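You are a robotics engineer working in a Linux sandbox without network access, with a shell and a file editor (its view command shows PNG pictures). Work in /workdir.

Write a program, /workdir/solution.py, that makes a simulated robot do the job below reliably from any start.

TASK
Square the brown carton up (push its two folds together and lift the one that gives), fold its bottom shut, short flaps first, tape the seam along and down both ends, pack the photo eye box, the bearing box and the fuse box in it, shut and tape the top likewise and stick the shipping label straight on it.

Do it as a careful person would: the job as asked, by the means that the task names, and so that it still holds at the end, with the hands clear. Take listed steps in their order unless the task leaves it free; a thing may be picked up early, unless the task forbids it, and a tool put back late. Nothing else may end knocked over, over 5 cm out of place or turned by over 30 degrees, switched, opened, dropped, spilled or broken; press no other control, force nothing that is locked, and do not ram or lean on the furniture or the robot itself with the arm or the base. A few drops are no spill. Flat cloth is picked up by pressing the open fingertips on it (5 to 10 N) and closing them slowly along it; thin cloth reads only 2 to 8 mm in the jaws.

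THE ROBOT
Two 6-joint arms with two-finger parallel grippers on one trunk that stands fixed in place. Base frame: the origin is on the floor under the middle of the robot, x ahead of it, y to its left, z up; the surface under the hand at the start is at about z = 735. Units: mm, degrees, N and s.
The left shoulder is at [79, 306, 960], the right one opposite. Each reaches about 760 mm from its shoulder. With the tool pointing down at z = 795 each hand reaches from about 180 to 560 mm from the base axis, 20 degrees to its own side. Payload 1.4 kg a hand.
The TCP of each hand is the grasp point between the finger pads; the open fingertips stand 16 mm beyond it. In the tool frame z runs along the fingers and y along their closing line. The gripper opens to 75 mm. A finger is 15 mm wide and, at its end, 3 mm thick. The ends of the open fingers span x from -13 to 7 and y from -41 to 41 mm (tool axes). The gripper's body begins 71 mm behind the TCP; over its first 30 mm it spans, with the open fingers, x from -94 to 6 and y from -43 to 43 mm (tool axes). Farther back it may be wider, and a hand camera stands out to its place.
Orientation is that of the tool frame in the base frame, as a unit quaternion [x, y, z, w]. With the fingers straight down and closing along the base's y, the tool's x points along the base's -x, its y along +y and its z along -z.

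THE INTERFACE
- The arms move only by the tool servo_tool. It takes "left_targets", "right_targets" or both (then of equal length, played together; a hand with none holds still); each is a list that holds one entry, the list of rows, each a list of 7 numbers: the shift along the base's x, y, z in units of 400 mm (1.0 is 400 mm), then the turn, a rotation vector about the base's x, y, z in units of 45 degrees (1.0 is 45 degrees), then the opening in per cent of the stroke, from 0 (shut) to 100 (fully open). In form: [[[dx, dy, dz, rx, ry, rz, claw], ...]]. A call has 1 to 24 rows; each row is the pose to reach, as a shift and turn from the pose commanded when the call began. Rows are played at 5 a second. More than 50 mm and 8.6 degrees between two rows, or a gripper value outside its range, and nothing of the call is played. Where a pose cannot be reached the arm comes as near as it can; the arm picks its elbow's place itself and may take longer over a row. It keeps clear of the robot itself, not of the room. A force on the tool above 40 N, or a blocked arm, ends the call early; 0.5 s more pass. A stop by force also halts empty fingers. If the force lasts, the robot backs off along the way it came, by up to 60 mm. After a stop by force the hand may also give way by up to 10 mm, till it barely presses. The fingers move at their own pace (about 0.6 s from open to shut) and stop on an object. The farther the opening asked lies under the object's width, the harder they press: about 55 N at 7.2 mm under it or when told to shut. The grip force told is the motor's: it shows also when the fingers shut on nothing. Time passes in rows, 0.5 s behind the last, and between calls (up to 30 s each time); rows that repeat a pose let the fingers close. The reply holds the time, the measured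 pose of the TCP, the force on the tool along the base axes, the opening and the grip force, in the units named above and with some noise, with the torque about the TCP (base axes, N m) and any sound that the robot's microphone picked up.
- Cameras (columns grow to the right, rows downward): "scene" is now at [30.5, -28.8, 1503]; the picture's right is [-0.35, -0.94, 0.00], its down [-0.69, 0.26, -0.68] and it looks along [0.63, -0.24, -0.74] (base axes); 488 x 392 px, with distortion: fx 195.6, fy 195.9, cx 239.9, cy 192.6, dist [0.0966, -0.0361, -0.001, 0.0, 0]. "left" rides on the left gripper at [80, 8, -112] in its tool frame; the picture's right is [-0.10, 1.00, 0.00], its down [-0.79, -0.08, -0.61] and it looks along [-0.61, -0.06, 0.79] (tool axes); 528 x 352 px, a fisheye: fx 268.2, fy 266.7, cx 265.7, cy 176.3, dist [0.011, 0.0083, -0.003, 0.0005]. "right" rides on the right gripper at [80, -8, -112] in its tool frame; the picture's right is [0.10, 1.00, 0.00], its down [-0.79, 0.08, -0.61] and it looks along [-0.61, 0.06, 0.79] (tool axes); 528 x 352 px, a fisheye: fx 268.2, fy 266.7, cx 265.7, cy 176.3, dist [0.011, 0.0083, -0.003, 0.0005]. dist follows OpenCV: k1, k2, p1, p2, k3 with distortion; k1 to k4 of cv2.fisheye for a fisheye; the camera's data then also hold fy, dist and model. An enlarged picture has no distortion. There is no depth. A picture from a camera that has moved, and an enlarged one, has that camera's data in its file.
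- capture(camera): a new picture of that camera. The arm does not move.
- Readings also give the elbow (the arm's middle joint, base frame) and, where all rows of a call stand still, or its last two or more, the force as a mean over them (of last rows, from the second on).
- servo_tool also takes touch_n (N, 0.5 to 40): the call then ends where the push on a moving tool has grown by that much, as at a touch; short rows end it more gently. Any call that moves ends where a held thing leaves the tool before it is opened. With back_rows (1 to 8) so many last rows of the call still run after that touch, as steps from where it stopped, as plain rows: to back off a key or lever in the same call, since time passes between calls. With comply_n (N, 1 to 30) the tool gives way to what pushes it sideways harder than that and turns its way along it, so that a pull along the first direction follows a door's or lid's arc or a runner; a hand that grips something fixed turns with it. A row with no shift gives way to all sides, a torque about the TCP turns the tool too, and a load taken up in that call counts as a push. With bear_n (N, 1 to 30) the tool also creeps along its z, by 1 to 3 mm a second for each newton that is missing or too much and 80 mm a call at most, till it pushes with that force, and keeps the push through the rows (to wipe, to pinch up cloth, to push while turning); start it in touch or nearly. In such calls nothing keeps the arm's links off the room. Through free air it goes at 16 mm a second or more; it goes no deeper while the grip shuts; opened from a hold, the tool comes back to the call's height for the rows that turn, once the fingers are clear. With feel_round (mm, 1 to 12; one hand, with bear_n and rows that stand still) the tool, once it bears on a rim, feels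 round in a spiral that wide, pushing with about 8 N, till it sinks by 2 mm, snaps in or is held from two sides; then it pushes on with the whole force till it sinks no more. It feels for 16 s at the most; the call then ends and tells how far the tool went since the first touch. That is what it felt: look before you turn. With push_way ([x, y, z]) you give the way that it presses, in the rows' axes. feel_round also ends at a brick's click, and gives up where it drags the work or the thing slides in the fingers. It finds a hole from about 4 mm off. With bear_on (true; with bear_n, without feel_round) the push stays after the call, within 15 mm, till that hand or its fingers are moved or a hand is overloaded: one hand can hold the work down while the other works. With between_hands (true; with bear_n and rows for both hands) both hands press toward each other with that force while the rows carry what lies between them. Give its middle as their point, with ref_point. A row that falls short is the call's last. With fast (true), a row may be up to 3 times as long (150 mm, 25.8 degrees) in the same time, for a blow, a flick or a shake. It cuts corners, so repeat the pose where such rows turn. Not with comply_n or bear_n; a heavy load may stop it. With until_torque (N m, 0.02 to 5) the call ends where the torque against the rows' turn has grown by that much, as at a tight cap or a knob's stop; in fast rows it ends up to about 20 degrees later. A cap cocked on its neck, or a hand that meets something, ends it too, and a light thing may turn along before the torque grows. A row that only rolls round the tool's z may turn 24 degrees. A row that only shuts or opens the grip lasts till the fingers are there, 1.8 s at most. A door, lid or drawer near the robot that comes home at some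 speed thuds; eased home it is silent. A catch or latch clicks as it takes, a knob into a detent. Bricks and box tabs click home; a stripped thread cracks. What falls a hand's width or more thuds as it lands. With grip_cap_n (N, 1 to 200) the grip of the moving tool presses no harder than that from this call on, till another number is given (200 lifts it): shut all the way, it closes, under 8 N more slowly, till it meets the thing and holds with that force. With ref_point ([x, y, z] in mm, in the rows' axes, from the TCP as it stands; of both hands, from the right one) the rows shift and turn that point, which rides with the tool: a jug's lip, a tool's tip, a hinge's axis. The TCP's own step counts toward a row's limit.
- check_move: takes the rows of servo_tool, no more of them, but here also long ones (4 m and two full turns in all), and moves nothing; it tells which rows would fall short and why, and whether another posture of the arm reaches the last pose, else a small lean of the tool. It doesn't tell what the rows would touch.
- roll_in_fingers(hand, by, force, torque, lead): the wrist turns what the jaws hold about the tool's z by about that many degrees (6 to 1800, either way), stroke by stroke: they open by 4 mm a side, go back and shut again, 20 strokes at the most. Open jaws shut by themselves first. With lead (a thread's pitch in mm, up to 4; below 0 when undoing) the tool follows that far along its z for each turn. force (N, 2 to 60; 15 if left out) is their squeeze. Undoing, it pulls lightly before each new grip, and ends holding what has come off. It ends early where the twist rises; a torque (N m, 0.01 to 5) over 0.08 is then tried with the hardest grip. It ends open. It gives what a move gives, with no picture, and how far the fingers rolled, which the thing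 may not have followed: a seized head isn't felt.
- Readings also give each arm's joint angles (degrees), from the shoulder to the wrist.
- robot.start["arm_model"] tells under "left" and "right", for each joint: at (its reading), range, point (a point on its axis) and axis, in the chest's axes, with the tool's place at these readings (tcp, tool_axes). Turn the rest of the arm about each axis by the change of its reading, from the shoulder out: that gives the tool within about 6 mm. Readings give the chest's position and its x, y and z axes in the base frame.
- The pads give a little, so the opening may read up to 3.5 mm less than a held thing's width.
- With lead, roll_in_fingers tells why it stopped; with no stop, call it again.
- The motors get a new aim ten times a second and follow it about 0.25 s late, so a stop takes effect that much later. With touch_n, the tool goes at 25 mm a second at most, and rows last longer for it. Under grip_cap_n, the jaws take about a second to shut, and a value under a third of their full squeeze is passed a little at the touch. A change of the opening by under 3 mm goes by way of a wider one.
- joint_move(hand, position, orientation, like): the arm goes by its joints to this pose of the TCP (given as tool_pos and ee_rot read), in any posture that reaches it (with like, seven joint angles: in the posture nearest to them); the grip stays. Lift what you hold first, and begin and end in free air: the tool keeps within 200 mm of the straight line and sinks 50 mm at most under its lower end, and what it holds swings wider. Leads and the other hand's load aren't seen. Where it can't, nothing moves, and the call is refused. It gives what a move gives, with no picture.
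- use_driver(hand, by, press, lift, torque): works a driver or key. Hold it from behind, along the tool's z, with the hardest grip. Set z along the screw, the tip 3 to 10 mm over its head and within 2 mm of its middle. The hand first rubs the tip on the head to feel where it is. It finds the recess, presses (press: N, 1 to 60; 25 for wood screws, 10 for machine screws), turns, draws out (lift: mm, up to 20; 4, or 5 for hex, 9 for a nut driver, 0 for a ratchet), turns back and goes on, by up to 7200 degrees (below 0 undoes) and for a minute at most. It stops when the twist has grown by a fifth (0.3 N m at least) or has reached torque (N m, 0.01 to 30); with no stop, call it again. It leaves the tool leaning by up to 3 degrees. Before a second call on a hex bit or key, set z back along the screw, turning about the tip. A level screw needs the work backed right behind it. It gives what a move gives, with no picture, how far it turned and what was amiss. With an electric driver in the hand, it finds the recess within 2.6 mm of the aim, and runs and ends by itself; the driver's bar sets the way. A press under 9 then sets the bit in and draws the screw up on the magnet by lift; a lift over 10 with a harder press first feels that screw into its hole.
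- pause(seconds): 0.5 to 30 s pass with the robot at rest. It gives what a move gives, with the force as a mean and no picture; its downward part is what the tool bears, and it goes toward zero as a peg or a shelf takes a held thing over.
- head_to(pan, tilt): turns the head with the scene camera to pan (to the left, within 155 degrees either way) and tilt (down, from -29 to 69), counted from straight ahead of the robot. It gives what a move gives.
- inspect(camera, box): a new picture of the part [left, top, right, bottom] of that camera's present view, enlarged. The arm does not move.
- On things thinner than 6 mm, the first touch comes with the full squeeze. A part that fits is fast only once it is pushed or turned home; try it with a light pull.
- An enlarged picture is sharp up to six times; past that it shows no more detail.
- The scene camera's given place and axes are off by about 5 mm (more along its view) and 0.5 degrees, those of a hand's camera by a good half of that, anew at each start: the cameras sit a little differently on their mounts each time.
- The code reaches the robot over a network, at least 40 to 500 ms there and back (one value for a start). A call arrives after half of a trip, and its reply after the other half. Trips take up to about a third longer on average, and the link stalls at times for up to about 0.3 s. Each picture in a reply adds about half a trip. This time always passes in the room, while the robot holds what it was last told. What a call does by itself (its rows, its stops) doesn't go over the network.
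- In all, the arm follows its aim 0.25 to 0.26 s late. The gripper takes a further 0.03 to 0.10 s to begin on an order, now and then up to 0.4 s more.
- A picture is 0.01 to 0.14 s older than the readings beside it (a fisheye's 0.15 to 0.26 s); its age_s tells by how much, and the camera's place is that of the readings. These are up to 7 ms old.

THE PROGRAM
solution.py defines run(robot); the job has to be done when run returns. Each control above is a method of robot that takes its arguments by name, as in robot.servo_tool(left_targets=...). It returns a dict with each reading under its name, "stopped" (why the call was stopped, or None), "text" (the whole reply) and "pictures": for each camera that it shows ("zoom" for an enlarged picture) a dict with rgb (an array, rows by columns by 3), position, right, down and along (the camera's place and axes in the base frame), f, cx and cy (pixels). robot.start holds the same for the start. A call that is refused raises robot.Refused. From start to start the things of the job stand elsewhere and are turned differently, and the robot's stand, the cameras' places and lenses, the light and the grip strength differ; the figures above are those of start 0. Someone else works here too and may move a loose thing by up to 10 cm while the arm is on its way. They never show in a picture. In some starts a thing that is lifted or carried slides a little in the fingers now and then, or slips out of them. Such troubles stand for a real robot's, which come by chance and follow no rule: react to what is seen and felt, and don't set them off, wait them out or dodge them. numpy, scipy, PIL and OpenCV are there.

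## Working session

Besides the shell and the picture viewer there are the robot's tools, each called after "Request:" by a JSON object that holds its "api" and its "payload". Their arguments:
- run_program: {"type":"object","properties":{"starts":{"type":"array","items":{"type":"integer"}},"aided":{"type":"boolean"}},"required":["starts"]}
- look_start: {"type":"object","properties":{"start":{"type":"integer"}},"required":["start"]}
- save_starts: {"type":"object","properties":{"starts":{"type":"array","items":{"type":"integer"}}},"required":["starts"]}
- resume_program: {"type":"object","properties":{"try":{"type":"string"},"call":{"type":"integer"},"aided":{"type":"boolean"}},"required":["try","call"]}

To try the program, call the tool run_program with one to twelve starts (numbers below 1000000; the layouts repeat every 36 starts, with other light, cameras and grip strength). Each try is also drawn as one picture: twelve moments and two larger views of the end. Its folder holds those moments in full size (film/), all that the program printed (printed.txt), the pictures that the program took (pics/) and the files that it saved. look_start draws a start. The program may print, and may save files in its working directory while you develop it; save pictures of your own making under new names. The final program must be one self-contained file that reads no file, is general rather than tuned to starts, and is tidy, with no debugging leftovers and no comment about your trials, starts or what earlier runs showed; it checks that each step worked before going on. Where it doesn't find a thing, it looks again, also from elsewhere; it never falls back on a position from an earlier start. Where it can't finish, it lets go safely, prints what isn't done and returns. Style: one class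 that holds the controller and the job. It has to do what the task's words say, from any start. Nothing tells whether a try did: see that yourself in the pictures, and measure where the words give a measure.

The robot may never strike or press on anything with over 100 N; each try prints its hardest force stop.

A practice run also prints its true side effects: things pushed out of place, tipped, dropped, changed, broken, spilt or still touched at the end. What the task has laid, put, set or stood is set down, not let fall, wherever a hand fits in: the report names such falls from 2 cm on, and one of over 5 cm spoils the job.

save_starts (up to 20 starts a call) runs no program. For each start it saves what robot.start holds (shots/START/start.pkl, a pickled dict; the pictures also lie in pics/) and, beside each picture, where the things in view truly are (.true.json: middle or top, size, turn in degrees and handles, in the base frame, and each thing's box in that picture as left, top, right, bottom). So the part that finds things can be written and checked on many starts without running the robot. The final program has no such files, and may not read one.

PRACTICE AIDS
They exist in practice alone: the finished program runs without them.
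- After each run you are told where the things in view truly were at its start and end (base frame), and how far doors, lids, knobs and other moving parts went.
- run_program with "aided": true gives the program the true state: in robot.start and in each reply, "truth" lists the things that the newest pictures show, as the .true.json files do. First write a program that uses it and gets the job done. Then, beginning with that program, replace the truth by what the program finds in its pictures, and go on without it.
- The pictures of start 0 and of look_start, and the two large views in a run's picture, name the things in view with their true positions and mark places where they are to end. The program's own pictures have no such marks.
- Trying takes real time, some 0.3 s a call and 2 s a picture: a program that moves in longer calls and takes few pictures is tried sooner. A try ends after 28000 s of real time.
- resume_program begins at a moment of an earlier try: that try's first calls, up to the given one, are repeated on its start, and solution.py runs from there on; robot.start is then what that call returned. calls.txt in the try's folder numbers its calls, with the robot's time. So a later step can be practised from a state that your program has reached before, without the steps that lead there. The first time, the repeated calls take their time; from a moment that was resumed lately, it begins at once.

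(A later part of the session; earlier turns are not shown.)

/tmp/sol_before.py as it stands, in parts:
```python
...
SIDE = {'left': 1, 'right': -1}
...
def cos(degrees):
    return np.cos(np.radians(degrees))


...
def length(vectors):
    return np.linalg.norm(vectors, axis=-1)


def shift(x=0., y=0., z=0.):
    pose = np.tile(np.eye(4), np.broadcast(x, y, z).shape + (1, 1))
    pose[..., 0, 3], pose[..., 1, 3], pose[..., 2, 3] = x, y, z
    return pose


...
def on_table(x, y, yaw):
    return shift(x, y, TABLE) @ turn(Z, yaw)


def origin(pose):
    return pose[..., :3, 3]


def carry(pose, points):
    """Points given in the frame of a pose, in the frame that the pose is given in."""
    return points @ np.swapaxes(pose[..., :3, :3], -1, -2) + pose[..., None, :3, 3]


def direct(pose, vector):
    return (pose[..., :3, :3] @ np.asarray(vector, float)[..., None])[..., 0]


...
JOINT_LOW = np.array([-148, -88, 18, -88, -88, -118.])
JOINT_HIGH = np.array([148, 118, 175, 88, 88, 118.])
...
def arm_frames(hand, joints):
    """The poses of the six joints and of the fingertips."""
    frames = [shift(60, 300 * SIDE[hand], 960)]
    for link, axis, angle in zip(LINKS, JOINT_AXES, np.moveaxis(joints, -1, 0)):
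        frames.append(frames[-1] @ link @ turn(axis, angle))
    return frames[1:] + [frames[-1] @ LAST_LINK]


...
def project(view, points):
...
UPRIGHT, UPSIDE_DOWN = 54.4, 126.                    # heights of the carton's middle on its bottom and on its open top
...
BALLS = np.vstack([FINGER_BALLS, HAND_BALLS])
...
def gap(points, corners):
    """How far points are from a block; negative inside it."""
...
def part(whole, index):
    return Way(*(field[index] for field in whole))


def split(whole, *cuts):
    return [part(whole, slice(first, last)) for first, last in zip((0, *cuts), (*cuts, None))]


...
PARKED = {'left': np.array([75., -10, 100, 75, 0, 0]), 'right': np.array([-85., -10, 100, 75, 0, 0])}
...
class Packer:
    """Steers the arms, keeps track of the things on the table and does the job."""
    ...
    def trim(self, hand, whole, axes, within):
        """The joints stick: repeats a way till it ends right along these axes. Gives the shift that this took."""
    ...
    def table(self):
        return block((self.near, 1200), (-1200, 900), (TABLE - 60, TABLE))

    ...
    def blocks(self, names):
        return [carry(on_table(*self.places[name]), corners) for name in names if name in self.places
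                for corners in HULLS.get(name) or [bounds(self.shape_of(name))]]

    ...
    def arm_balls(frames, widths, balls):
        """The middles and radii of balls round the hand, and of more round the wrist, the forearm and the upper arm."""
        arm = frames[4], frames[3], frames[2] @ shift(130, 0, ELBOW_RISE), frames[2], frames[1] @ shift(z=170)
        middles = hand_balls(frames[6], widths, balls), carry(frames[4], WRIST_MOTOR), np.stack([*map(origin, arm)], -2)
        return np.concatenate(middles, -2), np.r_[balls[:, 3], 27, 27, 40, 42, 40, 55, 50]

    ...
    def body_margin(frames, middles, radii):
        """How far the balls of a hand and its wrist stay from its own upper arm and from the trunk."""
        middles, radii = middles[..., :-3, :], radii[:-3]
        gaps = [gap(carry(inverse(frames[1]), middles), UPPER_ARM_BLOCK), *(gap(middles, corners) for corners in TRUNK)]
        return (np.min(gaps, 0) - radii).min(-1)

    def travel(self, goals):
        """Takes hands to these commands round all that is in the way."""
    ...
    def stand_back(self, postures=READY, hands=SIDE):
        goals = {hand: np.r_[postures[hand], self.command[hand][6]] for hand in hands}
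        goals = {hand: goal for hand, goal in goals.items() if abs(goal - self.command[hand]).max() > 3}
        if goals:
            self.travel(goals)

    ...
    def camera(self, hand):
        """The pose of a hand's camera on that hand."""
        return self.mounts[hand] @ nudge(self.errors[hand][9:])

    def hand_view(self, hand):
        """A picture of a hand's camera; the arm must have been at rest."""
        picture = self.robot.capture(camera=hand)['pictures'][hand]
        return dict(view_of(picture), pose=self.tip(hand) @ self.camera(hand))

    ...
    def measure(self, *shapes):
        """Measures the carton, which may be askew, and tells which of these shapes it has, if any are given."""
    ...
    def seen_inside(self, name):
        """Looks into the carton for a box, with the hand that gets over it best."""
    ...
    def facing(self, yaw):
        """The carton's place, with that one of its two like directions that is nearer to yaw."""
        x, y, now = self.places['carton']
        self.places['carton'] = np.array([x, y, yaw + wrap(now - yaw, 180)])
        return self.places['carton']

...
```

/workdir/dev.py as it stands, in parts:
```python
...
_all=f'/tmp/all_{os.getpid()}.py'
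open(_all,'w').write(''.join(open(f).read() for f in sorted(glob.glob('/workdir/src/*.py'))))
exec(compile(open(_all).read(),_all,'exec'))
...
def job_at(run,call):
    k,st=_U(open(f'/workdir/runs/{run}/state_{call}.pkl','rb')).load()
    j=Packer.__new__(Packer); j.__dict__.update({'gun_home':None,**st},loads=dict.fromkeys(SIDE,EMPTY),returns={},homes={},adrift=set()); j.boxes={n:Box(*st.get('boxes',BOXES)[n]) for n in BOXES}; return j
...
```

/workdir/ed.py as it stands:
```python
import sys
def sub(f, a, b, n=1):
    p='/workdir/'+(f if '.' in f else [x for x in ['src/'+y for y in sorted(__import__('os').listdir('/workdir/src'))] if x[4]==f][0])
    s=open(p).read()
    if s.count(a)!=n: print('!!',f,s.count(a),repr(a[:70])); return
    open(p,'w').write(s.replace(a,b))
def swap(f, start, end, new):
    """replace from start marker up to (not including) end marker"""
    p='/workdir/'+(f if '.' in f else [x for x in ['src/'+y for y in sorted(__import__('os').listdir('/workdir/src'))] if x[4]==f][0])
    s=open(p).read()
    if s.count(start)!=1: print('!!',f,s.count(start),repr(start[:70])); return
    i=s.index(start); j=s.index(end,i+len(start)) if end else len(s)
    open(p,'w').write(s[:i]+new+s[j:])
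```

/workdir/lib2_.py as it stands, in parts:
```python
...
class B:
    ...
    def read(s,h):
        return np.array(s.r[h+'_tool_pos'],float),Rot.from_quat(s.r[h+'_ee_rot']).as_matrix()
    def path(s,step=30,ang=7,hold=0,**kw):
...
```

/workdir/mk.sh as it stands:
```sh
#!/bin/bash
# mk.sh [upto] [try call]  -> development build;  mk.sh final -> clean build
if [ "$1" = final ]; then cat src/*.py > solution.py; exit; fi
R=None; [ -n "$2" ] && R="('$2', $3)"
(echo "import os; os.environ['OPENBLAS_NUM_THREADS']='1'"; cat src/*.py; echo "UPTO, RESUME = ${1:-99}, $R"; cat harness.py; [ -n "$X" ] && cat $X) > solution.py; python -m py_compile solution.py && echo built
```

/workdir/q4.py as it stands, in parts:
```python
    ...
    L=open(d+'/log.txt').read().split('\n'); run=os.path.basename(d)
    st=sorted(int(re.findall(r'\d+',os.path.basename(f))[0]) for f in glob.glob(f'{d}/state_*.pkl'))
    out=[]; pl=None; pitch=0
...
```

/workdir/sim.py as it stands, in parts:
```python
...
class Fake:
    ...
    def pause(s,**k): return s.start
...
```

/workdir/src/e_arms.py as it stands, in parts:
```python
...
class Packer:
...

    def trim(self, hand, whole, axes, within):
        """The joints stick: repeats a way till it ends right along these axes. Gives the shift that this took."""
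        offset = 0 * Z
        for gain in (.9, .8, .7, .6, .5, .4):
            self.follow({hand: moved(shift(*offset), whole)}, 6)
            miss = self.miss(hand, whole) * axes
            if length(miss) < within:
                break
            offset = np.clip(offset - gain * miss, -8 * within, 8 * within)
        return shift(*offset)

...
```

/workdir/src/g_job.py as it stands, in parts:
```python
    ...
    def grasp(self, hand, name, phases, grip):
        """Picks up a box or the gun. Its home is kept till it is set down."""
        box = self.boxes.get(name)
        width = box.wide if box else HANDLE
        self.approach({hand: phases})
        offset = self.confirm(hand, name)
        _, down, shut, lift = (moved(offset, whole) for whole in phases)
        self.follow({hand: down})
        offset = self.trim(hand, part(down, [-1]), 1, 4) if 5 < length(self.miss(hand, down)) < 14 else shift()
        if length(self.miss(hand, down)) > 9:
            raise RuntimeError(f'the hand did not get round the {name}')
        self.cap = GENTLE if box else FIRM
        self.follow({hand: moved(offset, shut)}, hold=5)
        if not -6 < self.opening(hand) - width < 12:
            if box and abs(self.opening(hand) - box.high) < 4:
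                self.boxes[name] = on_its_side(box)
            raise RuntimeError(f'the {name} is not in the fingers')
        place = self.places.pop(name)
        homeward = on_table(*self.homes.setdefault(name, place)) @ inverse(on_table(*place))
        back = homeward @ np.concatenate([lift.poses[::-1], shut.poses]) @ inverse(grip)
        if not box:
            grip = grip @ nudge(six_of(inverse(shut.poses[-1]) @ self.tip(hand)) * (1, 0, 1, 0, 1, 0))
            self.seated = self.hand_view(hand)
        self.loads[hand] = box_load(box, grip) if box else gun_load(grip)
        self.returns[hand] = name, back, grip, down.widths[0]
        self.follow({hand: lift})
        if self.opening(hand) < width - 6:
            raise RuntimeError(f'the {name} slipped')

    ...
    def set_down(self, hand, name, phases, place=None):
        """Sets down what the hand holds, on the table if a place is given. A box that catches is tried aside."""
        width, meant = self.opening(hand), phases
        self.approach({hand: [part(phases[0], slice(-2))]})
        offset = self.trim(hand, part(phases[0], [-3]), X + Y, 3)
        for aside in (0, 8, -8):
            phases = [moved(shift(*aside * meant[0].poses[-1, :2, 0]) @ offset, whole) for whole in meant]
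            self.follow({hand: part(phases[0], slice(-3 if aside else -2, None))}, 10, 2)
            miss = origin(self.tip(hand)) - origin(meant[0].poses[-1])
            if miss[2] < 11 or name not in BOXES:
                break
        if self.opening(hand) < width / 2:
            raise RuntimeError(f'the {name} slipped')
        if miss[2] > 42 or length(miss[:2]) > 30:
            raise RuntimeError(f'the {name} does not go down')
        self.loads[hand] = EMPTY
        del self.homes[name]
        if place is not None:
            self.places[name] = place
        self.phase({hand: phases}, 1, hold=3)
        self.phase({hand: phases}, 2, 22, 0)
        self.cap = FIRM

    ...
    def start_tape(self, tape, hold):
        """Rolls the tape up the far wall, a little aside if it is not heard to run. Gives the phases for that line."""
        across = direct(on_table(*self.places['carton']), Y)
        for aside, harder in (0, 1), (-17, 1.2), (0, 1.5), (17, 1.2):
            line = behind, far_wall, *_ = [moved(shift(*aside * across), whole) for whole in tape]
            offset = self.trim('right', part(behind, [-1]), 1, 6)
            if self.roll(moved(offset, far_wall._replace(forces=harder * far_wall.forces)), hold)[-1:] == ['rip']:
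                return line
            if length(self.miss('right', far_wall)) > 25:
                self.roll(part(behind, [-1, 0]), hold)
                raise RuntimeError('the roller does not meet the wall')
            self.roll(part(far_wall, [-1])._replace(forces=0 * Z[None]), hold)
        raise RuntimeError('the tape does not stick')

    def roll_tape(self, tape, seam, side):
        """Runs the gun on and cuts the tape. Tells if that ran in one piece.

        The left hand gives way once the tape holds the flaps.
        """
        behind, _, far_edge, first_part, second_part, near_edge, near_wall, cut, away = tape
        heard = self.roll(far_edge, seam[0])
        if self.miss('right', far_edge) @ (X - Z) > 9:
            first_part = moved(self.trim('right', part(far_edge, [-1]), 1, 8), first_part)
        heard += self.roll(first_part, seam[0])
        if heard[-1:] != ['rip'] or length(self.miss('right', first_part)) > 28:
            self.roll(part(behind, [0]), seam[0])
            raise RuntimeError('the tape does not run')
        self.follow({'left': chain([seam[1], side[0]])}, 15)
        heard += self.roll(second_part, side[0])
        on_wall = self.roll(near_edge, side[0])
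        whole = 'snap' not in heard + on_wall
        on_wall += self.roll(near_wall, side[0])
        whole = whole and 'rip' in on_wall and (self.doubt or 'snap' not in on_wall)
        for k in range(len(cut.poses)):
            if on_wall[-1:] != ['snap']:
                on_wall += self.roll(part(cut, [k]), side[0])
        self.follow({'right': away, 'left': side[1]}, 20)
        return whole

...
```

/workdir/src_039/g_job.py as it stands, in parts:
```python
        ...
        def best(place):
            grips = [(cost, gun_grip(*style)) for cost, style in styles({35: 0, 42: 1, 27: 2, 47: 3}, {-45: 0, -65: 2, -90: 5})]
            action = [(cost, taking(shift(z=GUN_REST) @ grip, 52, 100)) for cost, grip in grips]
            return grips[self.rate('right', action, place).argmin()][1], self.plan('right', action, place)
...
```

```bash
cd /workdir && cat > /tmp/e.py <<'EOF'
import sys; sys.path.insert(0,'/workdir')
from ed import *
sub('e','''    def trim(self, hand, whole, axes, within):
        """The joints stick: repeats a way till it ends right along these axes. Gives the shift that this took."""
''','''    def trim(self, hand, whole, axes, within, most):
        """The joints stick: shifts a way, by up to most, till it ends right along these axes. Gives that shift."""
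''')
sub('e','np.clip(offset - gain * miss, -8 * within, 8 * within)','np.clip(offset - gain * miss, -most, most)')
sub('g','part(down, [-1]), 1, 4)','part(down, [-1]), 1, 4, 11)')
sub('g','X + Y, 3)','X + Y, 3, 24)')
sub('g','Z, .9)','Z, .9, 7.2)')
sub('g','part(behind, [-1]), 1, 6)','part(behind, [-1]), 1, 6, 48)')
sub('g','part(far_edge, [-1]), 1, 8)','part(far_edge, [-1]), 1, 8, 64)')
EOF
python /tmp/e.py; grep -n "trim(" src/*.py; awk 'length>120' src/*.py
cat > x_far.py <<'EOF'


def far_posture(s):
    s.facing(0)
    F = on_table(*s.places['carton']); target = carry(F, np.array([[113.4, 0, 70]])); normal = direct(F, X); best = []
    for hand in SIDE:
        joints = np.random.default_rng(0).uniform(JOINT_LOW + 10, JOINT_HIGH - 10, (60000, 6))
        joints[:, 0] = np.random.default_rng(1).uniform(-40, 40, len(joints)); joints[:, 1] = np.random.default_rng(2).uniform(0, 70, len(joints))
        frames = [shift(*s.errors[hand][6:9]) @ f for f in arm_frames(hand, joints)]
        cam = frames[6] @ s.camera(hand); ray = origin(cam) - target[0]; dist = length(ray)
        ahead = -(direct(cam, Z) * ray).sum(-1) / dist; slant = ray @ normal / dist
        ok = (ahead > cos(28)) & (slant > .3) & (dist < 420) & (joints[:, 2] > 30) & (abs(joints[:, 4]) < 72)
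        joints, frames, slant, dist = joints[ok], [f[ok] for f in frames], slant[ok], dist[ok]
        if not len(joints): continue
        middles, radii = s.arm_balls(frames, np.zeros(len(joints)), BALLS)
        margin = np.min([(gap(middles, c) - radii).min(-1) for c in [s.table(), *s.blocks(s.places)]], 0)
        margin = np.minimum(margin, s.body_margin(frames, middles, radii))
        score = np.where(margin > 40, slant / dist * 300, -1)
        best.append((score.max(), hand, joints[score.argmax()]))
    return max(best, key=lambda b: b[0]), F
def wall_picture(view, F, side):
    ys, zs = np.meshgrid(np.arange(-85, 85, .5), np.arange(120, -10, -.5))
    px = project(view, carry(F, np.stack([side * 113.4 + 0 * ys, side * ys, zs], -1).reshape(-1, 3))).reshape(*ys.shape, 2).astype(np.float32)
    return cv2.remap(np.ascontiguousarray(view['rgb'][..., ::-1]), px[..., 0], px[..., 1], cv2.INTER_CUBIC)
_run = Packer.run
def run_and_look(s):
    _run(s); LOG('==== job over')
    s.measure(); (score, hand, joints), F = far_posture(s); LOG(f'far look {score:.2f} {hand} {joints}')
    cv2.imwrite('near.png', wall_picture(s.sight, F, -1))
    if score > 0:
        s.stand_back(PARKED); s.travel({hand: np.r_[joints - s.errors[hand][:6], 0]}); s.reading = s.robot.pause(seconds=1.)
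        view = s.hand_view(hand); cv2.imwrite('far.png', wall_picture(view, F, 1)); cv2.imwrite('far_raw.png', view['rgb'][..., ::-1])
        s.stand_back()
Packer.run = run_and_look
_short = Packer.fold_short_flaps
def short(s):
    if s.middle == UPRIGHT and not s.doubt:
        s.measure(); view = []; hv = s.hand_view
        s.hand_view = lambda h: view.append(hv(h)) or view[-1]
        try: s.seen_inside('photo eye box')
        finally: del s.hand_view
        cv2.imwrite('inside.png', view[0]['rgb'][..., ::-1])
    return _short(s)
Packer.fold_short_flaps = short
EOF
cat > /tmp/t.py <<'EOF'
from dev import *
src=open('x_far.py').read(); exec(src[:src.index('def wall_picture')])
for n in sorted(glob.glob('runs/054_start*'))[:12]:
    r=n[5:]; c=max(int(f.split('_')[-1][:-4]) for f in glob.glob(n+'/state_*.pkl'))
    j=job_at(r,c); t=time.time(); print(r,j.places['carton'],far_posture(j)[0],round(time.time()-t,1))
EOF
cp /tmp/t.py t_far.py; python t_far.py
```

```text
src/e_arms.py:179:    def trim(self, hand, whole, axes, within, most):
src/g_job.py:47:        offset = self.trim(hand, part(down, [-1]), 1, 4, 11) if 5 < length(self.miss(hand, down)) < 14 else shift()
src/g_job.py:80:        offset = self.trim(hand, part(phases[0], [-3]), X + Y, 3, 24)
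src/g_job.py:342:        rise = self.trim('right', plans['right'][2], Z, .9, 7.2)
src/g_job.py:486:            offset = self.trim('right', part(behind, [-1]), 1, 6, 48)
src/g_job.py:503:            first_part = moved(self.trim('right', part(far_edge, [-1]), 1, 8, 64), first_part)
054_start129 [ 432.4 -118.2    5.1] (np.float64(0.5614875544943064), 'left', array([-17. ,  55.9,  85.1, -23.1, -71.7, 104.3])) 0.3
054_start144 [388.9 -14.3  22.6] (np.float64(1.2012317654496738), 'left', array([-11.6,  52.3,  96.7, -29. , -69.5,  92.8])) 0.2
054_start149 [420.7 -87.4  11. ] (np.float64(0.8941645004677894), 'left', array([-17. ,  55.9,  85.1, -23.1, -71.7, 104.3])) 0.2
054_start153 [427.8 -77.2  16. ] (np.float64(1.0386642348786161), 'left', array([-17. ,  55.9,  85.1, -23.1, -71.7, 104.3])) 0.2
054_start158 [417.1 -63.2  14.1] (np.float64(1.118868970788843), 'left', array([-17. ,  55.9,  85.1, -23.1, -71.7, 104.3])) 0.2
054_start163 [ 434.5 -120.2    4.9] (np.float64(0.6170706162594618), 'left', array([-17. ,  55.9,  85.1, -23.1, -71.7, 104.3])) 0.2
054_start167 [ 428.6 -123.1    5.8] (np.float64(0.6550488083678192), 'left', array([-17. ,  55.9,  85.1, -23.1, -71.7, 104.3])) 0.2
054_start26 [ 447.9 -169.    -1.6] (np.float64(0.8302310640679574), 'right', array([  8.6,  58. ,  53.1,  49.2,  30.2, -97.2])) 0.2
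054_start28 [435.9 -85.5  17. ] (np.float64(0.987599211050434), 'left', array([-17. ,  55.9,  85.1, -23.1, -71.7, 104.3])) 0.2
054_start29 [ 448.  -148.2   12.8] (np.float64(0.6298790223806972), 'left', array([-17. ,  55.9,  85.1, -23.1, -71.7, 104.3])) 0.3
054_start34 [479.5  86.2   0.4] (np.float64(0.3496699616319891), 'right', array([  7. ,  68. ,  67.1, -49.8,  63.8, -81.1])) 0.2
054_start80 [ 388.7 -149.5   11.9] (np.float64(0.6723280019152895), 'left', array([-17. ,  55.9,  85.1, -23.1, -71.7, 104.3])) 0.2
```

```bash
cd /workdir && X=x_far.py ./mk.sh
```

```text
built
```

Request:
{"api": "run_program", "payload": {"starts": [2020,2021,2022,2023,2024,2025,2026,2027,2028,2029,2030,2031], "aided": true}}

```text
start 2020: the program ran to its end; ended at 1935 s after 722 calls; force stops 0; side effects: none; picture: runs/056_start2020/film.png
truly, at the start (base frame, mm): brown carton middle [483.0, -238.0, 737.0], turned -92.0 degrees; photo eye box middle [459.0, -36.0, 754.0], turned 130.0 degrees; brown carton inside top [438.0, -236.0, 813.0], turned -92.0 degrees; bearing box middle [617.0, 7.0, 750.0], turned -5.0 degrees; fuse box middle [641.0, 113.0, 748.0], turned 56.0 degrees; shipping label middle [745.0, -105.0, 810.0], turned -71.0 degrees; brown carton left bottom flap middle [399.0, -200.0, 743.0], turned to 0.0 degrees (shut 90.0, open 0.0); brown carton front bottom flap middle [394.0, -234.0, 737.0], turned to 0.0 degrees (shut 90.0, open 0.0); brown carton left wall middle [484.0, -203.0, 743.0], turned to 2.0 degrees (shut 90.0, open 0.0); brown carton back bottom flap middle [388.0, -384.0, 746.0], turned to 0.0 degrees (shut 90.0, open 0.0); brown carton back wall middle [477.0, -388.0, 746.0], turned to 178.0 degrees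 (shut 90.0, open 0.0); brown carton left top flap middle [569.0, -206.0, 743.0], turned to 0.0 degrees (shut 90.0, open 0.0); brown carton front top flap middle [572.0, -241.0, 737.0], turned to 0.0 degrees (shut 90.0, open 0.0); brown carton back top flap middle [566.0, -391.0, 746.0], turned to 0.0 degrees (shut 90.0, open 0.0)
truly, at the end (base frame, mm): brown carton middle [476.0, 148.0, 787.0], turned 1.0 degrees; shipping label middle [478.0, 104.0, 840.0], turned -90.0 degrees
truly, parts that move: brown carton left bottom flap turns from 90 (shut) to 0 (open) degrees: 0 at the start, 0 to 154.9 on the way, 89.7 at the end; brown carton front bottom flap turns from 90 (shut) to 0 (open) degrees: 0 at the start, -0.4 to 90.4 on the way, 90 at the end; brown carton left wall turns from 90 (shut) to 0 (open) degrees: 2 at the start, 2 to 135 on the way, 87.5 at the end; brown carton back bottom flap turns from 90 (shut) to 0 (open) degrees: 0 at the start, 0 to 90.4 on the way, 90 at the end; brown carton back wall turns from 90 (shut) to 0 (open) degrees: 178 at the start, 45 to 178 on the way, 92.5 at the end; brown carton left top flap turns from 90 (shut) to 0 (open) degrees: 0 at the start, -1.5 to 155.2 on the way, 92.2 at the end; brown carton front top flap turns from 90 (shut) to 0 (open) degrees: 0 at the start, -2.2 to 90.4 on the way, 90.3 at the end; brown carton back top flap turns from 90 (shut) to 0 (open) degrees: 0 at the start, 0 to 90.4 on the way, 89.8 at the end

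start 2021: the program ran to its end; ended at 1134 s after 475 calls; force stops 0; side effects: none; picture: runs/056_start2021/film.png
truly, at the start (base frame, mm): photo eye box middle [316.0, 145.0, 754.0], turned -156.0 degrees; brown carton inside top [409.0, -192.0, 813.0], turned -87.0 degrees; bearing box middle [392.0, -16.0, 750.0], turned 7.0 degrees; fuse box middle [335.0, 261.0, 748.0], turned 106.0 degrees; shipping label middle [576.0, 67.0, 810.0], turned -94.0 degrees; brown carton front bottom flap middle [365.0, -194.0, 737.0], turned to 0.0 degrees (shut 90.0, open 0.0); brown carton left bottom flap middle [367.0, -159.0, 743.0], turned to 0.0 degrees (shut 90.0, open 0.0); brown carton back bottom flap middle [374.0, -344.0, 746.0], turned to 0.0 degrees (shut 90.0, open 0.0); brown carton left wall middle [452.0, -154.0, 743.0], turned to 2.0 degrees (shut 90.0, open 0.0); brown carton back wall middle [462.0, -339.0, 746.0], turned to 178.0 degrees (shut 90.0, open 0.0); brown carton front top flap middle [543.0, -184.0, 737.0], turned to 0.0 degrees (shut 90.0, open 0.0); brown carton left top flap middle [537.0, -149.0, 743.0], turned to 0.0 degrees (shut 90.0, open 0.0); brown carton back top flap middle [551.0, -334.0, 746.0], turned to 0.0 degrees (shut 90.0, open 0.0); carton leaflet middle [753.0, -242.0, 868.0], turned -93.0 degrees; red tape gun middle [466.0, -577.0, 764.0], turned 34.0 degrees; label feeder middle [602.0, 65.0, 772.0], turned -94.0 degrees
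truly, at the end (base frame, mm): brown carton middle [397.0, -3.0, 787.0], turned 13.0 degrees; shipping label middle [424.0, -109.0, 840.0], turned -78.0 degrees
truly, parts that move: brown carton front bottom flap turns from 90 (shut) to 0 (open) degrees: 0 at the start, 0 to 90.4 on the way, 90 at the end; brown carton left bottom flap turns from 90 (shut) to 0 (open) degrees: 0 at the start, 0 to 158 on the way, 89.7 at the end; brown carton back bottom flap turns from 90 (shut) to 0 (open) degrees: 0 at the start, 0 to 90.4 on the way, 90 at the end; brown carton left wall turns from 90 (shut) to 0 (open) degrees: 2 at the start, 2 to 135 on the way, 87.5 at the end; brown carton back wall turns from 90 (shut) to 0 (open) degrees: 178 at the start, 45 to 178 on the way, 92.5 at the end; brown carton front top flap turns from 90 (shut) to 0 (open) degrees: 0 at the start, -2.4 to 90.4 on the way, 90.3 at the end; brown carton left top flap turns from 90 (shut) to 0 (open) degrees: 0 at the start, -1.5 to 160.7 on the way, 94.5 at the end; brown carton back top flap turns from 90 (shut) to 0 (open) degrees: 0 at the start, -0.5 to 90.4 on the way, 90.2 at the end

start 2022: the program ran to its end; ended at 1264 s after 538 calls; force stops 0; side effects: none; picture: runs/056_start2022/film.png
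truly, at the start (base frame, mm): brown carton middle [506.0, -168.0, 737.0], turned -78.0 degrees; photo eye box middle [433.0, 25.0, 754.0], turned -134.0 degrees; brown carton inside top [463.0, -178.0, 813.0], turned -78.0 degrees; bearing box middle [464.0, 181.0, 750.0], turned -98.0 degrees; fuse box middle [579.0, 40.0, 748.0], turned 132.0 degrees; shipping label middle [743.0, 64.0, 810.0], turned -67.0 degrees; brown carton left bottom flap middle [416.0, -152.0, 743.0], turned to 0.0 degrees (shut 90.0, open 0.0); brown carton front bottom flap middle [419.0, -187.0, 737.0], turned to 0.0 degrees (shut 90.0, open 0.0); brown carton back bottom flap middle [451.0, -334.0, 746.0], turned to 0.0 degrees (shut 90.0, open 0.0); brown carton left wall middle [499.0, -134.0, 743.0], turned to 2.0 degrees (shut 90.0, open 0.0); brown carton back wall middle [538.0, -315.0, 746.0], turned to 178.0 degrees (shut 90.0, open 0.0); brown carton left top flap middle [582.0, -116.0, 743.0], turned to 0.0 degrees (shut 90.0, open 0.0); brown carton front top flap middle [593.0, -149.0, 737.0], turned to 0.0 degrees (shut 90.0, open 0.0); brown carton back top flap middle [625.0, -296.0, 746.0], turned to 0.0 degrees (shut 90.0, open 0.0)
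truly, at the end (base frame, mm): brown carton middle [452.0, -89.0, 787.0], turned 1.0 degrees; fuse box middle [494.0, -195.0, 755.0], turned -179.0 degrees; shipping label middle [454.0, -135.0, 840.0], turned -89.0 degrees
truly, parts that move: brown carton left bottom flap turns from 90 (shut) to 0 (open) degrees: 0 at the start, 0 to 159.4 on the way, 89.7 at the end; brown carton front bottom flap turns from 90 (shut) to 0 (open) degrees: 0 at the start, -0.6 to 90.6 on the way, 90 at the end; brown carton back bottom flap turns from 90 (shut) to 0 (open) degrees: 0 at the start, -1.5 to 90.6 on the way, 90 at the end; brown carton left wall turns from 90 (shut) to 0 (open) degrees: 2 at the start, 2 to 135 on the way, 88.3 at the end; brown carton back wall turns from 90 (shut) to 0 (open) degrees: 178 at the start, 45 to 178 on the way, 91.7 at the end; brown carton left top flap turns from 90 (shut) to 0 (open) degrees: 0 at the start, 0 to 157.2 on the way, 91.2 at the end; brown carton front top flap turns from 90 (shut) to 0 (open) degrees: 0 at the start, -2.6 to 90.4 on the way, 90.3 at the end; brown carton back top flap turns from 90 (shut) to 0 (open) degrees: 0 at the start, 0 to 90.4 on the way, 90.1 at the end

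start 2023: the program ran to its end; ended at 1327 s after 539 calls; force stops 0; side effects: none; picture: runs/056_start2023/film.png
truly, at the start (base frame, mm): brown carton middle [349.0, -143.0, 737.0], turned -81.0 degrees; photo eye box middle [323.0, 62.0, 754.0], turned -114.0 degrees; brown carton inside top [305.0, -150.0, 813.0], turned -81.0 degrees; bearing box middle [483.0, 72.0, 750.0], turned 107.0 degrees; fuse box middle [555.0, -36.0, 748.0], turned 63.0 degrees; shipping label middle [594.0, 111.0, 810.0], turned -71.0 degrees; brown carton back wall middle [372.0, -291.0, 746.0], turned to 178.0 degrees (shut 90.0, open 0.0); brown carton back bottom flap middle [285.0, -305.0, 746.0], turned to 0.0 degrees (shut 90.0, open 0.0); brown carton front bottom flap middle [261.0, -157.0, 737.0], turned to 0.0 degrees (shut 90.0, open 0.0); brown carton left wall middle [343.0, -109.0, 743.0], turned to 2.0 degrees (shut 90.0, open 0.0); brown carton left bottom flap middle [259.0, -122.0, 743.0], turned to 0.0 degrees (shut 90.0, open 0.0); brown carton back top flap middle [460.0, -277.0, 746.0], turned to 0.0 degrees (shut 90.0, open 0.0); brown carton front top flap middle [437.0, -129.0, 737.0], turned to 0.0 degrees (shut 90.0, open 0.0); brown carton left top flap middle [427.0, -95.0, 743.0], turned to 0.0 degrees (shut 90.0, open 0.0); carton leaflet middle [731.0, -196.0, 868.0], turned -91.0 degrees
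truly, at the end (base frame, mm): brown carton middle [418.0, -47.0, 787.0], turned 20.0 degrees; shipping label middle [436.0, -90.0, 840.0], turned -70.0 degrees
truly, parts that move: brown carton back wall turns from 90 (shut) to 0 (open) degrees: 178 at the start, 45 to 178 on the way, 92.5 at the end; brown carton back bottom flap turns from 90 (shut) to 0 (open) degrees: 0 at the start, -1.5 to 90.5 on the way, 90 at the end; brown carton front bottom flap turns from 90 (shut) to 0 (open) degrees: 0 at the start, -0.5 to 90.4 on the way, 90 at the end; brown carton left wall turns from 90 (shut) to 0 (open) degrees: 2 at the start, 2 to 135 on the way, 87.5 at the end; brown carton left bottom flap turns from 90 (shut) to 0 (open) degrees: 0 at the start, 0 to 159.7 on the way, 89.7 at the end; brown carton back top flap turns from 90 (shut) to 0 (open) degrees: 0 at the start, 0 to 90.4 on the way, 90.1 at the end; brown carton front top flap turns from 90 (shut) to 0 (open) degrees: 0 at the start, -4.5 to 90.4 on the way, 90.4 at the end; brown carton left top flap turns from 90 (shut) to 0 (open) degrees: 0 at the start, 0 to 156.2 on the way, 94.3 at the end

start 2024: the program ran to its end; ended at 1524 s after 532 calls; force stops 0; side effects: none; picture: runs/056_start2024/film.png
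truly, at the start (base frame, mm): brown carton middle [326.0, -247.0, 737.0], turned -104.0 degrees; photo eye box middle [265.0, 48.0, 754.0], turned -20.0 degrees; brown carton inside top [283.0, -236.0, 813.0], turned -104.0 degrees; bearing box middle [407.0, 243.0, 750.0], turned 147.0 degrees; fuse box middle [385.0, 72.0, 748.0], turned 4.0 degrees; shipping label middle [557.0, 89.0, 810.0], turned -69.0 degrees; brown carton left wall middle [335.0, -213.0, 743.0], turned to 2.0 degrees (shut 90.0, open 0.0); brown carton left bottom flap middle [253.0, -192.0, 743.0], turned to 0.0 degrees (shut 90.0, open 0.0); brown carton front bottom flap middle [240.0, -225.0, 737.0], turned to 0.0 degrees (shut 90.0, open 0.0); brown carton left top flap middle [417.0, -235.0, 743.0], turned to 0.0 degrees (shut 90.0, open 0.0); brown carton front top flap middle [412.0, -270.0, 737.0], turned to 0.0 degrees (shut 90.0, open 0.0); brown carton back wall middle [289.0, -393.0, 746.0], turned to 178.0 degrees (shut 90.0, open 0.0); brown carton back bottom flap middle [203.0, -370.0, 746.0], turned to 0.0 degrees (shut 90.0, open 0.0); brown carton back top flap middle [375.0, -415.0, 746.0], turned to 0.0 degrees (shut 90.0, open 0.0); carton leaflet middle [656.0, -249.0, 868.0], turned -90.0 degrees; red tape gun middle [451.0, -537.0, 764.0], turned 0.0 degrees
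truly, at the end (base frame, mm): brown carton middle [430.0, -226.0, 787.0], turned -167.0 degrees; shipping label middle [402.0, -121.0, 840.0], turned -78.0 degrees
truly, parts that move: brown carton left wall turns from 90 (shut) to 0 (open) degrees: 2 at the start, 2 to 135 on the way, 87.4 at the end; brown carton left bottom flap turns from 90 (shut) to 0 (open) degrees: 0 at the start, 0 to 159.1 on the way, 89.7 at the end; brown carton front bottom flap turns from 90 (shut) to 0 (open) degrees: 0 at the start, 0 to 90.5 on the way, 90 at the end; brown carton left top flap turns from 90 (shut) to 0 (open) degrees: 0 at the start, 0 to 155.1 on the way, 93.2 at the end; brown carton front top flap turns from 90 (shut) to 0 (open) degrees: 0 at the start, 0 to 90.4 on the way, 90.2 at the end; brown carton back wall turns from 90 (shut) to 0 (open) degrees: 178 at the start, 45 to 178 on the way, 92.6 at the end; brown carton back bottom flap turns from 90 (shut) to 0 (open) degrees: 0 at the start, -1.5 to 90.4 on the way, 90 at the end; brown carton back top flap turns from 90 (shut) to 0 (open) degrees: 0 at the start, -3.8 to 90.4 on the way, 90.3 at the end

start 2025: the program ran to its end; ended at 1214 s after 479 calls; force stops 0; side effects: none; picture: runs/056_start2025/film.png
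truly, at the start (base frame, mm): brown carton middle [348.0, -129.0, 737.0], turned -69.0 degrees; photo eye box middle [323.0, 99.0, 754.0], turned -31.0 degrees; brown carton inside top [306.0, -145.0, 813.0], turned -69.0 degrees; bearing box middle [420.0, 236.0, 750.0], turned 52.0 degrees; fuse box middle [460.0, 121.0, 748.0], turned 101.0 degrees; shipping label middle [644.0, 93.0, 810.0], turned -96.0 degrees; brown carton left wall middle [335.0, -96.0, 743.0], turned to 2.0 degrees (shut 90.0, open 0.0); brown carton left bottom flap middle [256.0, -127.0, 743.0], turned to 0.0 degrees (shut 90.0, open 0.0); brown carton front bottom flap middle [265.0, -161.0, 737.0], turned to 0.0 degrees (shut 90.0, open 0.0); brown carton left top flap middle [415.0, -65.0, 743.0], turned to 0.0 degrees (shut 90.0, open 0.0); brown carton front top flap middle [431.0, -97.0, 737.0], turned to 0.0 degrees (shut 90.0, open 0.0); brown carton back wall middle [402.0, -268.0, 746.0], turned to 178.0 degrees (shut 90.0, open 0.0); brown carton back bottom flap middle [319.0, -301.0, 746.0], turned to 0.0 degrees (shut 90.0, open 0.0); brown carton back top flap middle [485.0, -236.0, 746.0], turned to 0.0 degrees (shut 90.0, open 0.0); label feeder middle [669.0, 90.0, 772.0], turned -96.0 degrees
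truly, at the end (base frame, mm): brown carton middle [406.0, -18.0, 787.0], turned 19.0 degrees; shipping label middle [421.0, -59.0, 840.0], turned -71.0 degrees
truly, parts that move: brown carton left wall turns from 90 (shut) to 0 (open) degrees: 2 at the start, 2 to 135 on the way, 88.1 at the end; brown carton left bottom flap turns from 90 (shut) to 0 (open) degrees: 0 at the start, 0 to 157.9 on the way, 89.7 at the end; brown carton front bottom flap turns from 90 (shut) to 0 (open) degrees: 0 at the start, 0 to 90.5 on the way, 90 at the end; brown carton left top flap turns from 90 (shut) to 0 (open) degrees: 0 at the start, -1.6 to 155 on the way, 93 at the end; brown carton front top flap turns from 90 (shut) to 0 (open) degrees: 0 at the start, -2.8 to 90.4 on the way, 90.4 at the end; brown carton back wall turns from 90 (shut) to 0 (open) degrees: 178 at the start, 45 to 178 on the way, 91.9 at the end; brown carton back bottom flap turns from 90 (shut) to 0 (open) degrees: 0 at the start, 0 to 90.5 on the way, 90 at the end; brown carton back top flap turns from 90 (shut) to 0 (open) degrees: 0 at the start, -0.3 to 90.6 on the way, 90.2 at the end

start 2026: the program ran to its end; ended at 1159 s after 450 calls; force stops 0; side effects: none; picture: runs/056_start2026/film.png
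truly, at the start (base frame, mm): brown carton middle [426.0, -90.0, 737.0], turned -82.0 degrees; photo eye box middle [330.0, 256.0, 754.0], turned -130.0 degrees; brown carton inside top [381.0, -96.0, 813.0], turned -82.0 degrees; bearing box middle [286.0, 29.0, 750.0], turned -159.0 degrees; fuse box middle [439.0, 183.0, 748.0], turned 178.0 degrees; shipping label middle [601.0, 21.0, 810.0], turned -74.0 degrees; brown carton left bottom flap middle [337.0, -67.0, 743.0], turned to 0.0 degrees (shut 90.0, open 0.0); brown carton front bottom flap middle [338.0, -102.0, 737.0], turned to 0.0 degrees (shut 90.0, open 0.0); brown carton left wall middle [421.0, -55.0, 743.0], turned to 2.0 degrees (shut 90.0, open 0.0); brown carton back bottom flap middle [358.0, -251.0, 746.0], turned to 0.0 degrees (shut 90.0, open 0.0); brown carton back wall middle [446.0, -239.0, 746.0], turned to 178.0 degrees (shut 90.0, open 0.0); brown carton left top flap middle [505.0, -44.0, 743.0], turned to 0.0 degrees (shut 90.0, open 0.0); brown carton front top flap middle [514.0, -78.0, 737.0], turned to 0.0 degrees (shut 90.0, open 0.0); brown carton back top flap middle [534.0, -227.0, 746.0], turned to 0.0 degrees (shut 90.0, open 0.0); label feeder middle [626.0, 28.0, 772.0], turned -74.0 degrees
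truly, at the end (base frame, mm): brown carton middle [434.0, -123.0, 787.0], turned 18.0 degrees; shipping label middle [450.0, -165.0, 840.0], turned -72.0 degrees
truly, parts that move: brown carton left bottom flap turns from 90 (shut) to 0 (open) degrees: 0 at the start, 0 to 156 on the way, 89.7 at the end; brown carton front bottom flap turns from 90 (shut) to 0 (open) degrees: 0 at the start, 0 to 90.4 on the way, 90 at the end; brown carton left wall turns from 90 (shut) to 0 (open) degrees: 2 at the start, 2 to 135 on the way, 87.5 at the end; brown carton back bottom flap turns from 90 (shut) to 0 (open) degrees: 0 at the start, 0 to 90.4 on the way, 90 at the end; brown carton back wall turns from 90 (shut) to 0 (open) degrees: 178 at the start, 45 to 178 on the way, 92.5 at the end; brown carton left top flap turns from 90 (shut) to 0 (open) degrees: 0 at the start, -1.5 to 156.5 on the way, 93.3 at the end; brown carton front top flap turns from 90 (shut) to 0 (open) degrees: 0 at the start, -2.3 to 90.4 on the way, 90.3 at the end; brown carton back top flap turns from 90 (shut) to 0 (open) degrees: 0 at the start, -1 to 90.4 on the way, 90.1 at the end

start 2027: the program ran to its end; ended at 1322 s after 511 calls; force stops 0; side effects: none; picture: runs/056_start2027/film.png
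truly, at the start (base frame, mm): brown carton middle [370.0, -177.0, 737.0], turned -83.0 degrees; photo eye box middle [385.0, 137.0, 754.0], turned -153.0 degrees; brown carton inside top [325.0, -182.0, 813.0], turned -83.0 degrees; bearing box middle [571.0, -79.0, 750.0], turned -49.0 degrees; fuse box middle [414.0, 38.0, 748.0], turned 56.0 degrees; shipping label middle [564.0, 47.0, 810.0], turned -98.0 degrees; brown carton left wall middle [366.0, -142.0, 743.0], turned to 2.0 degrees (shut 90.0, open 0.0); brown carton left bottom flap middle [281.0, -151.0, 743.0], turned to 0.0 degrees (shut 90.0, open 0.0); brown carton front bottom flap middle [282.0, -187.0, 737.0], turned to 0.0 degrees (shut 90.0, open 0.0); brown carton back wall middle [387.0, -325.0, 746.0], turned to 178.0 degrees (shut 90.0, open 0.0); brown carton back bottom flap middle [299.0, -336.0, 746.0], turned to 0.0 degrees (shut 90.0, open 0.0); brown carton left top flap middle [450.0, -132.0, 743.0], turned to 0.0 degrees (shut 90.0, open 0.0); brown carton front top flap middle [458.0, -166.0, 737.0], turned to 0.0 degrees (shut 90.0, open 0.0); brown carton back top flap middle [475.0, -315.0, 746.0], turned to 0.0 degrees (shut 90.0, open 0.0); label feeder middle [590.0, 44.0, 772.0], turned -98.0 degrees
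truly, at the end (base frame, mm): brown carton middle [433.0, -58.0, 787.0], turned 4.0 degrees; shipping label middle [437.0, -104.0, 840.0], turned -86.0 degrees
truly, parts that move: brown carton left wall turns from 90 (shut) to 0 (open) degrees: 2 at the start, 2 to 135 on the way, 87.6 at the end; brown carton left bottom flap turns from 90 (shut) to 0 (open) degrees: 0 at the start, 0 to 156.6 on the way, 89.7 at the end; brown carton front bottom flap turns from 90 (shut) to 0 (open) degrees: 0 at the start, -0.4 to 90.4 on the way, 90 at the end; brown carton back wall turns from 90 (shut) to 0 (open) degrees: 178 at the start, 45 to 178 on the way, 92.4 at the end; brown carton back bottom flap turns from 90 (shut) to 0 (open) degrees: 0 at the start, 0 to 90.5 on the way, 90 at the end; brown carton left top flap turns from 90 (shut) to 0 (open) degrees: 0 at the start, 0 to 158 on the way, 93.3 at the end; brown carton front top flap turns from 90 (shut) to 0 (open) degrees: 0 at the start, -1.9 to 90.4 on the way, 90.3 at the end; brown carton back top flap turns from 90 (shut) to 0 (open) degrees: 0 at the start, 0 to 90.5 on the way, 90.1 at the end

start 2028: the program ran to its end; ended at 1305 s after 509 calls; force stops 0; side effects: none; picture: runs/056_start2028/film.png
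truly, at the start (base frame, mm): brown carton middle [414.0, -122.0, 737.0], turned -64.0 degrees; photo eye box middle [414.0, 97.0, 754.0], turned 81.0 degrees; brown carton inside top [374.0, -142.0, 813.0], turned -64.0 degrees; bearing box middle [511.0, 66.0, 750.0], turned 27.0 degrees; fuse box middle [587.0, 240.0, 748.0], turned -88.0 degrees; shipping label middle [624.0, 86.0, 810.0], turned -107.0 degrees; brown carton front bottom flap middle [334.0, -162.0, 737.0], turned to 0.0 degrees (shut 90.0, open 0.0); brown carton left bottom flap middle [322.0, -128.0, 743.0], turned to 0.0 degrees (shut 90.0, open 0.0); brown carton left wall middle [398.0, -91.0, 743.0], turned to 2.0 degrees (shut 90.0, open 0.0); brown carton back bottom flap middle [401.0, -296.0, 746.0], turned to 0.0 degrees (shut 90.0, open 0.0); brown carton back wall middle [480.0, -257.0, 746.0], turned to 178.0 degrees (shut 90.0, open 0.0); brown carton left top flap middle [474.0, -53.0, 743.0], turned to 0.0 degrees (shut 90.0, open 0.0); brown carton front top flap middle [493.0, -83.0, 737.0], turned to 0.0 degrees (shut 90.0, open 0.0); brown carton back top flap middle [560.0, -217.0, 746.0], turned to 0.0 degrees (shut 90.0, open 0.0); label feeder middle [649.0, 79.0, 772.0], turned -107.0 degrees; red tape gun middle [535.0, -492.0, 764.0], turned 13.0 degrees
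truly, at the end (base frame, mm): brown carton middle [442.0, -130.0, 787.0], turned -164.0 degrees; shipping label middle [425.0, -85.0, 840.0], turned -74.0 degrees
truly, parts that move: brown carton front bottom flap turns from 90 (shut) to 0 (open) degrees: 0 at the start, -1.3 to 90.5 on the way, 90 at the end; brown carton left bottom flap turns from 90 (shut) to 0 (open) degrees: 0 at the start, 0 to 156.7 on the way, 89.7 at the end; brown carton left wall turns from 90 (shut) to 0 (open) degrees: 2 at the start, 2 to 135 on the way, 87.4 at the end; brown carton back bottom flap turns from 90 (shut) to 0 (open) degrees: 0 at the start, -1.2 to 90.4 on the way, 90 at the end; brown carton back wall turns from 90 (shut) to 0 (open) degrees: 178 at the start, 45 to 178 on the way, 92.6 at the end; brown carton left top flap turns from 90 (shut) to 0 (open) degrees: 0 at the start, 0 to 153 on the way, 92 at the end; brown carton front top flap turns from 90 (shut) to 0 (open) degrees: 0 at the start, -0.2 to 90.4 on the way, 90.3 at the end; brown carton back top flap turns from 90 (shut) to 0 (open) degrees: 0 at the start, -2.9 to 90.4 on the way, 90.2 at the end

start 2029: the program ran to its end; ended at 1253 s after 480 calls; force stops 0; side effects: none; picture: runs/056_start2029/film.png
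truly, at the start (base frame, mm): brown carton middle [319.0, 6.0, 737.0], turned -53.0 degrees; photo eye box middle [239.0, 201.0, 754.0], turned 82.0 degrees; brown carton inside top [283.0, -21.0, 813.0], turned -53.0 degrees; bearing box middle [420.0, 202.0, 750.0], turned 156.0 degrees; fuse box middle [305.0, 329.0, 748.0], turned -83.0 degrees; shipping label middle [570.0, 160.0, 810.0], turned -104.0 degrees; brown carton left bottom flap middle [230.0, -17.0, 743.0], turned to 0.0 degrees (shut 90.0, open 0.0); brown carton front bottom flap middle [248.0, -47.0, 737.0], turned to 0.0 degrees (shut 90.0, open 0.0); brown carton left wall middle [298.0, 34.0, 743.0], turned to 2.0 degrees (shut 90.0, open 0.0); brown carton back bottom flap middle [338.0, -167.0, 746.0], turned to 0.0 degrees (shut 90.0, open 0.0); brown carton back wall middle [409.0, -114.0, 746.0], turned to 178.0 degrees (shut 90.0, open 0.0); brown carton left top flap middle [366.0, 85.0, 743.0], turned to 0.0 degrees (shut 90.0, open 0.0); brown carton front top flap middle [390.0, 59.0, 737.0], turned to 0.0 degrees (shut 90.0, open 0.0); brown carton back top flap middle [480.0, -61.0, 746.0], turned to 0.0 degrees (shut 90.0, open 0.0); label feeder middle [595.0, 153.0, 772.0], turned -104.0 degrees
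truly, at the end (base frame, mm): brown carton middle [409.0, -146.0, 787.0], turned -165.0 degrees; shipping label middle [393.0, -103.0, 841.0], turned -75.0 degrees
truly, parts that move: brown carton left bottom flap turns from 90 (shut) to 0 (open) degrees: 0 at the start, 0 to 157.6 on the way, 89.7 at the end; brown carton front bottom flap turns from 90 (shut) to 0 (open) degrees: 0 at the start, 0 to 90.5 on the way, 90 at the end; brown carton left wall turns from 90 (shut) to 0 (open) degrees: 2 at the start, 2 to 135 on the way, 87.7 at the end; brown carton back bottom flap turns from 90 (shut) to 0 (open) degrees: 0 at the start, -1 to 90.4 on the way, 90 at the end; brown carton back wall turns from 90 (shut) to 0 (open) degrees: 178 at the start, 45 to 178 on the way, 92.3 at the end; brown carton left top flap turns from 90 (shut) to 0 (open) degrees: 0 at the start, 0 to 154.3 on the way, 93.1 at the end; brown carton front top flap turns from 90 (shut) to 0 (open) degrees: 0 at the start, 0 to 90.4 on the way, 90.3 at the end; brown carton back top flap turns from 90 (shut) to 0 (open) degrees: 0 at the start, -1.9 to 90.4 on the way, 90.1 at the end

start 2030: the program ran to its end; ended at 1125 s after 415 calls; force stops 0; side effects: none; picture: runs/056_start2030/film.png
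truly, at the start (base frame, mm): photo eye box middle [408.0, 46.0, 754.0], turned -53.0 degrees; brown carton inside top [418.0, -170.0, 813.0], turned -103.0 degrees; bearing box middle [333.0, 183.0, 750.0], turned -83.0 degrees; fuse box middle [434.0, 179.0, 748.0], turned 33.0 degrees; shipping label middle [559.0, 109.0, 810.0], turned -124.0 degrees; brown carton left bottom flap middle [387.0, -126.0, 743.0], turned to 0.0 degrees (shut 90.0, open 0.0); brown carton front bottom flap middle [375.0, -160.0, 737.0], turned to 0.0 degrees (shut 90.0, open 0.0); brown carton left wall middle [470.0, -146.0, 743.0], turned to 2.0 degrees (shut 90.0, open 0.0); brown carton back bottom flap middle [341.0, -305.0, 746.0], turned to 0.0 degrees (shut 90.0, open 0.0); label feeder middle [581.0, 95.0, 772.0], turned -124.0 degrees; brown carton back wall middle [428.0, -326.0, 746.0], turned to 178.0 degrees (shut 90.0, open 0.0); brown carton left top flap middle [552.0, -165.0, 743.0], turned to 0.0 degrees (shut 90.0, open 0.0); brown carton front top flap middle [548.0, -200.0, 737.0], turned to 0.0 degrees (shut 90.0, open 0.0); brown carton back top flap middle [514.0, -346.0, 746.0], turned to 0.0 degrees (shut 90.0, open 0.0)
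truly, at the end (base frame, mm): brown carton middle [391.0, 9.0, 787.0], turned 15.0 degrees; shipping label middle [420.0, -96.0, 840.0], turned -76.0 degrees
truly, parts that move: brown carton left bottom flap turns from 90 (shut) to 0 (open) degrees: 0 at the start, 0 to 156.1 on the way, 89.7 at the end; brown carton front bottom flap turns from 90 (shut) to 0 (open) degrees: 0 at the start, -0.3 to 90.4 on the way, 90 at the end; brown carton left wall turns from 90 (shut) to 0 (open) degrees: 2 at the start, 2 to 135 on the way, 87.6 at the end; brown carton back bottom flap turns from 90 (shut) to 0 (open) degrees: 0 at the start, 0 to 90.4 on the way, 90 at the end; brown carton back wall turns from 90 (shut) to 0 (open) degrees: 178 at the start, 45 to 178 on the way, 92.4 at the end; brown carton left top flap turns from 90 (shut) to 0 (open) degrees: 0 at the start, -1.5 to 154.2 on the way, 92.8 at the end; brown carton front top flap turns from 90 (shut) to 0 (open) degrees: 0 at the start, -4.6 to 90.4 on the way, 90.3 at the end; brown carton back top flap turns from 90 (shut) to 0 (open) degrees: 0 at the start, 0 to 90.4 on the way, 90.2 at the end

start 2031: the program ran to its end; ended at 1235 s after 470 calls; force stops 0; side effects: none; picture: runs/056_start2031/film.png
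truly, at the start (base frame, mm): brown carton middle [387.0, -277.0, 737.0], turned -58.0 degrees; photo eye box middle [313.0, 63.0, 754.0], turned 130.0 degrees; brown carton inside top [349.0, -301.0, 813.0], turned -58.0 degrees; bearing box middle [341.0, -70.0, 750.0], turned -117.0 degrees; fuse box middle [414.0, 141.0, 748.0], turned -117.0 degrees; shipping label middle [539.0, 87.0, 810.0], turned -98.0 degrees; brown carton left bottom flap middle [296.0, -292.0, 743.0], turned to 0.0 degrees (shut 90.0, open 0.0); brown carton front bottom flap middle [311.0, -324.0, 737.0], turned to 0.0 degrees (shut 90.0, open 0.0); brown carton left wall middle [369.0, -247.0, 743.0], turned to 2.0 degrees (shut 90.0, open 0.0); brown carton back bottom flap middle [390.0, -452.0, 746.0], turned to 0.0 degrees (shut 90.0, open 0.0); brown carton left top flap middle [441.0, -203.0, 743.0], turned to 0.0 degrees (shut 90.0, open 0.0); brown carton back wall middle [465.0, -405.0, 746.0], turned to 178.0 degrees (shut 90.0, open 0.0); brown carton front top flap middle [463.0, -231.0, 737.0], turned to 0.0 degrees (shut 90.0, open 0.0); brown carton back top flap middle [541.0, -358.0, 746.0], turned to 0.0 degrees (shut 90.0, open 0.0); label feeder middle [565.0, 84.0, 772.0], turned -98.0 degrees
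truly, at the end (base frame, mm): brown carton middle [433.0, -51.0, 787.0], turned 6.0 degrees; shipping label middle [439.0, -97.0, 840.0], turned -84.0 degrees
truly, parts that move: brown carton left bottom flap turns from 90 (shut) to 0 (open) degrees: 0 at the start, 0 to 159.6 on the way, 89.7 at the end; brown carton front bottom flap turns from 90 (shut) to 0 (open) degrees: 0 at the start, -0.1 to 90.4 on the way, 90 at the end; brown carton left wall turns from 90 (shut) to 0 (open) degrees: 2 at the start, 2 to 135 on the way, 87.5 at the end; brown carton back bottom flap turns from 90 (shut) to 0 (open) degrees: 0 at the start, -1.1 to 90.4 on the way, 90 at the end; brown carton left top flap turns from 90 (shut) to 0 (open) degrees: 0 at the start, -1 to 155.8 on the way, 93.1 at the end; brown carton back wall turns from 90 (shut) to 0 (open) degrees: 178 at the start, 45 to 178 on the way, 92.5 at the end; brown carton front top flap turns from 90 (shut) to 0 (open) degrees: 0 at the start, -3.4 to 90.4 on the way, 90.4 at the end; brown carton back top flap turns from 90 (shut) to 0 (open) degrees: 0 at the start, 0 to 90.4 on the way, 90.2 at the end
```

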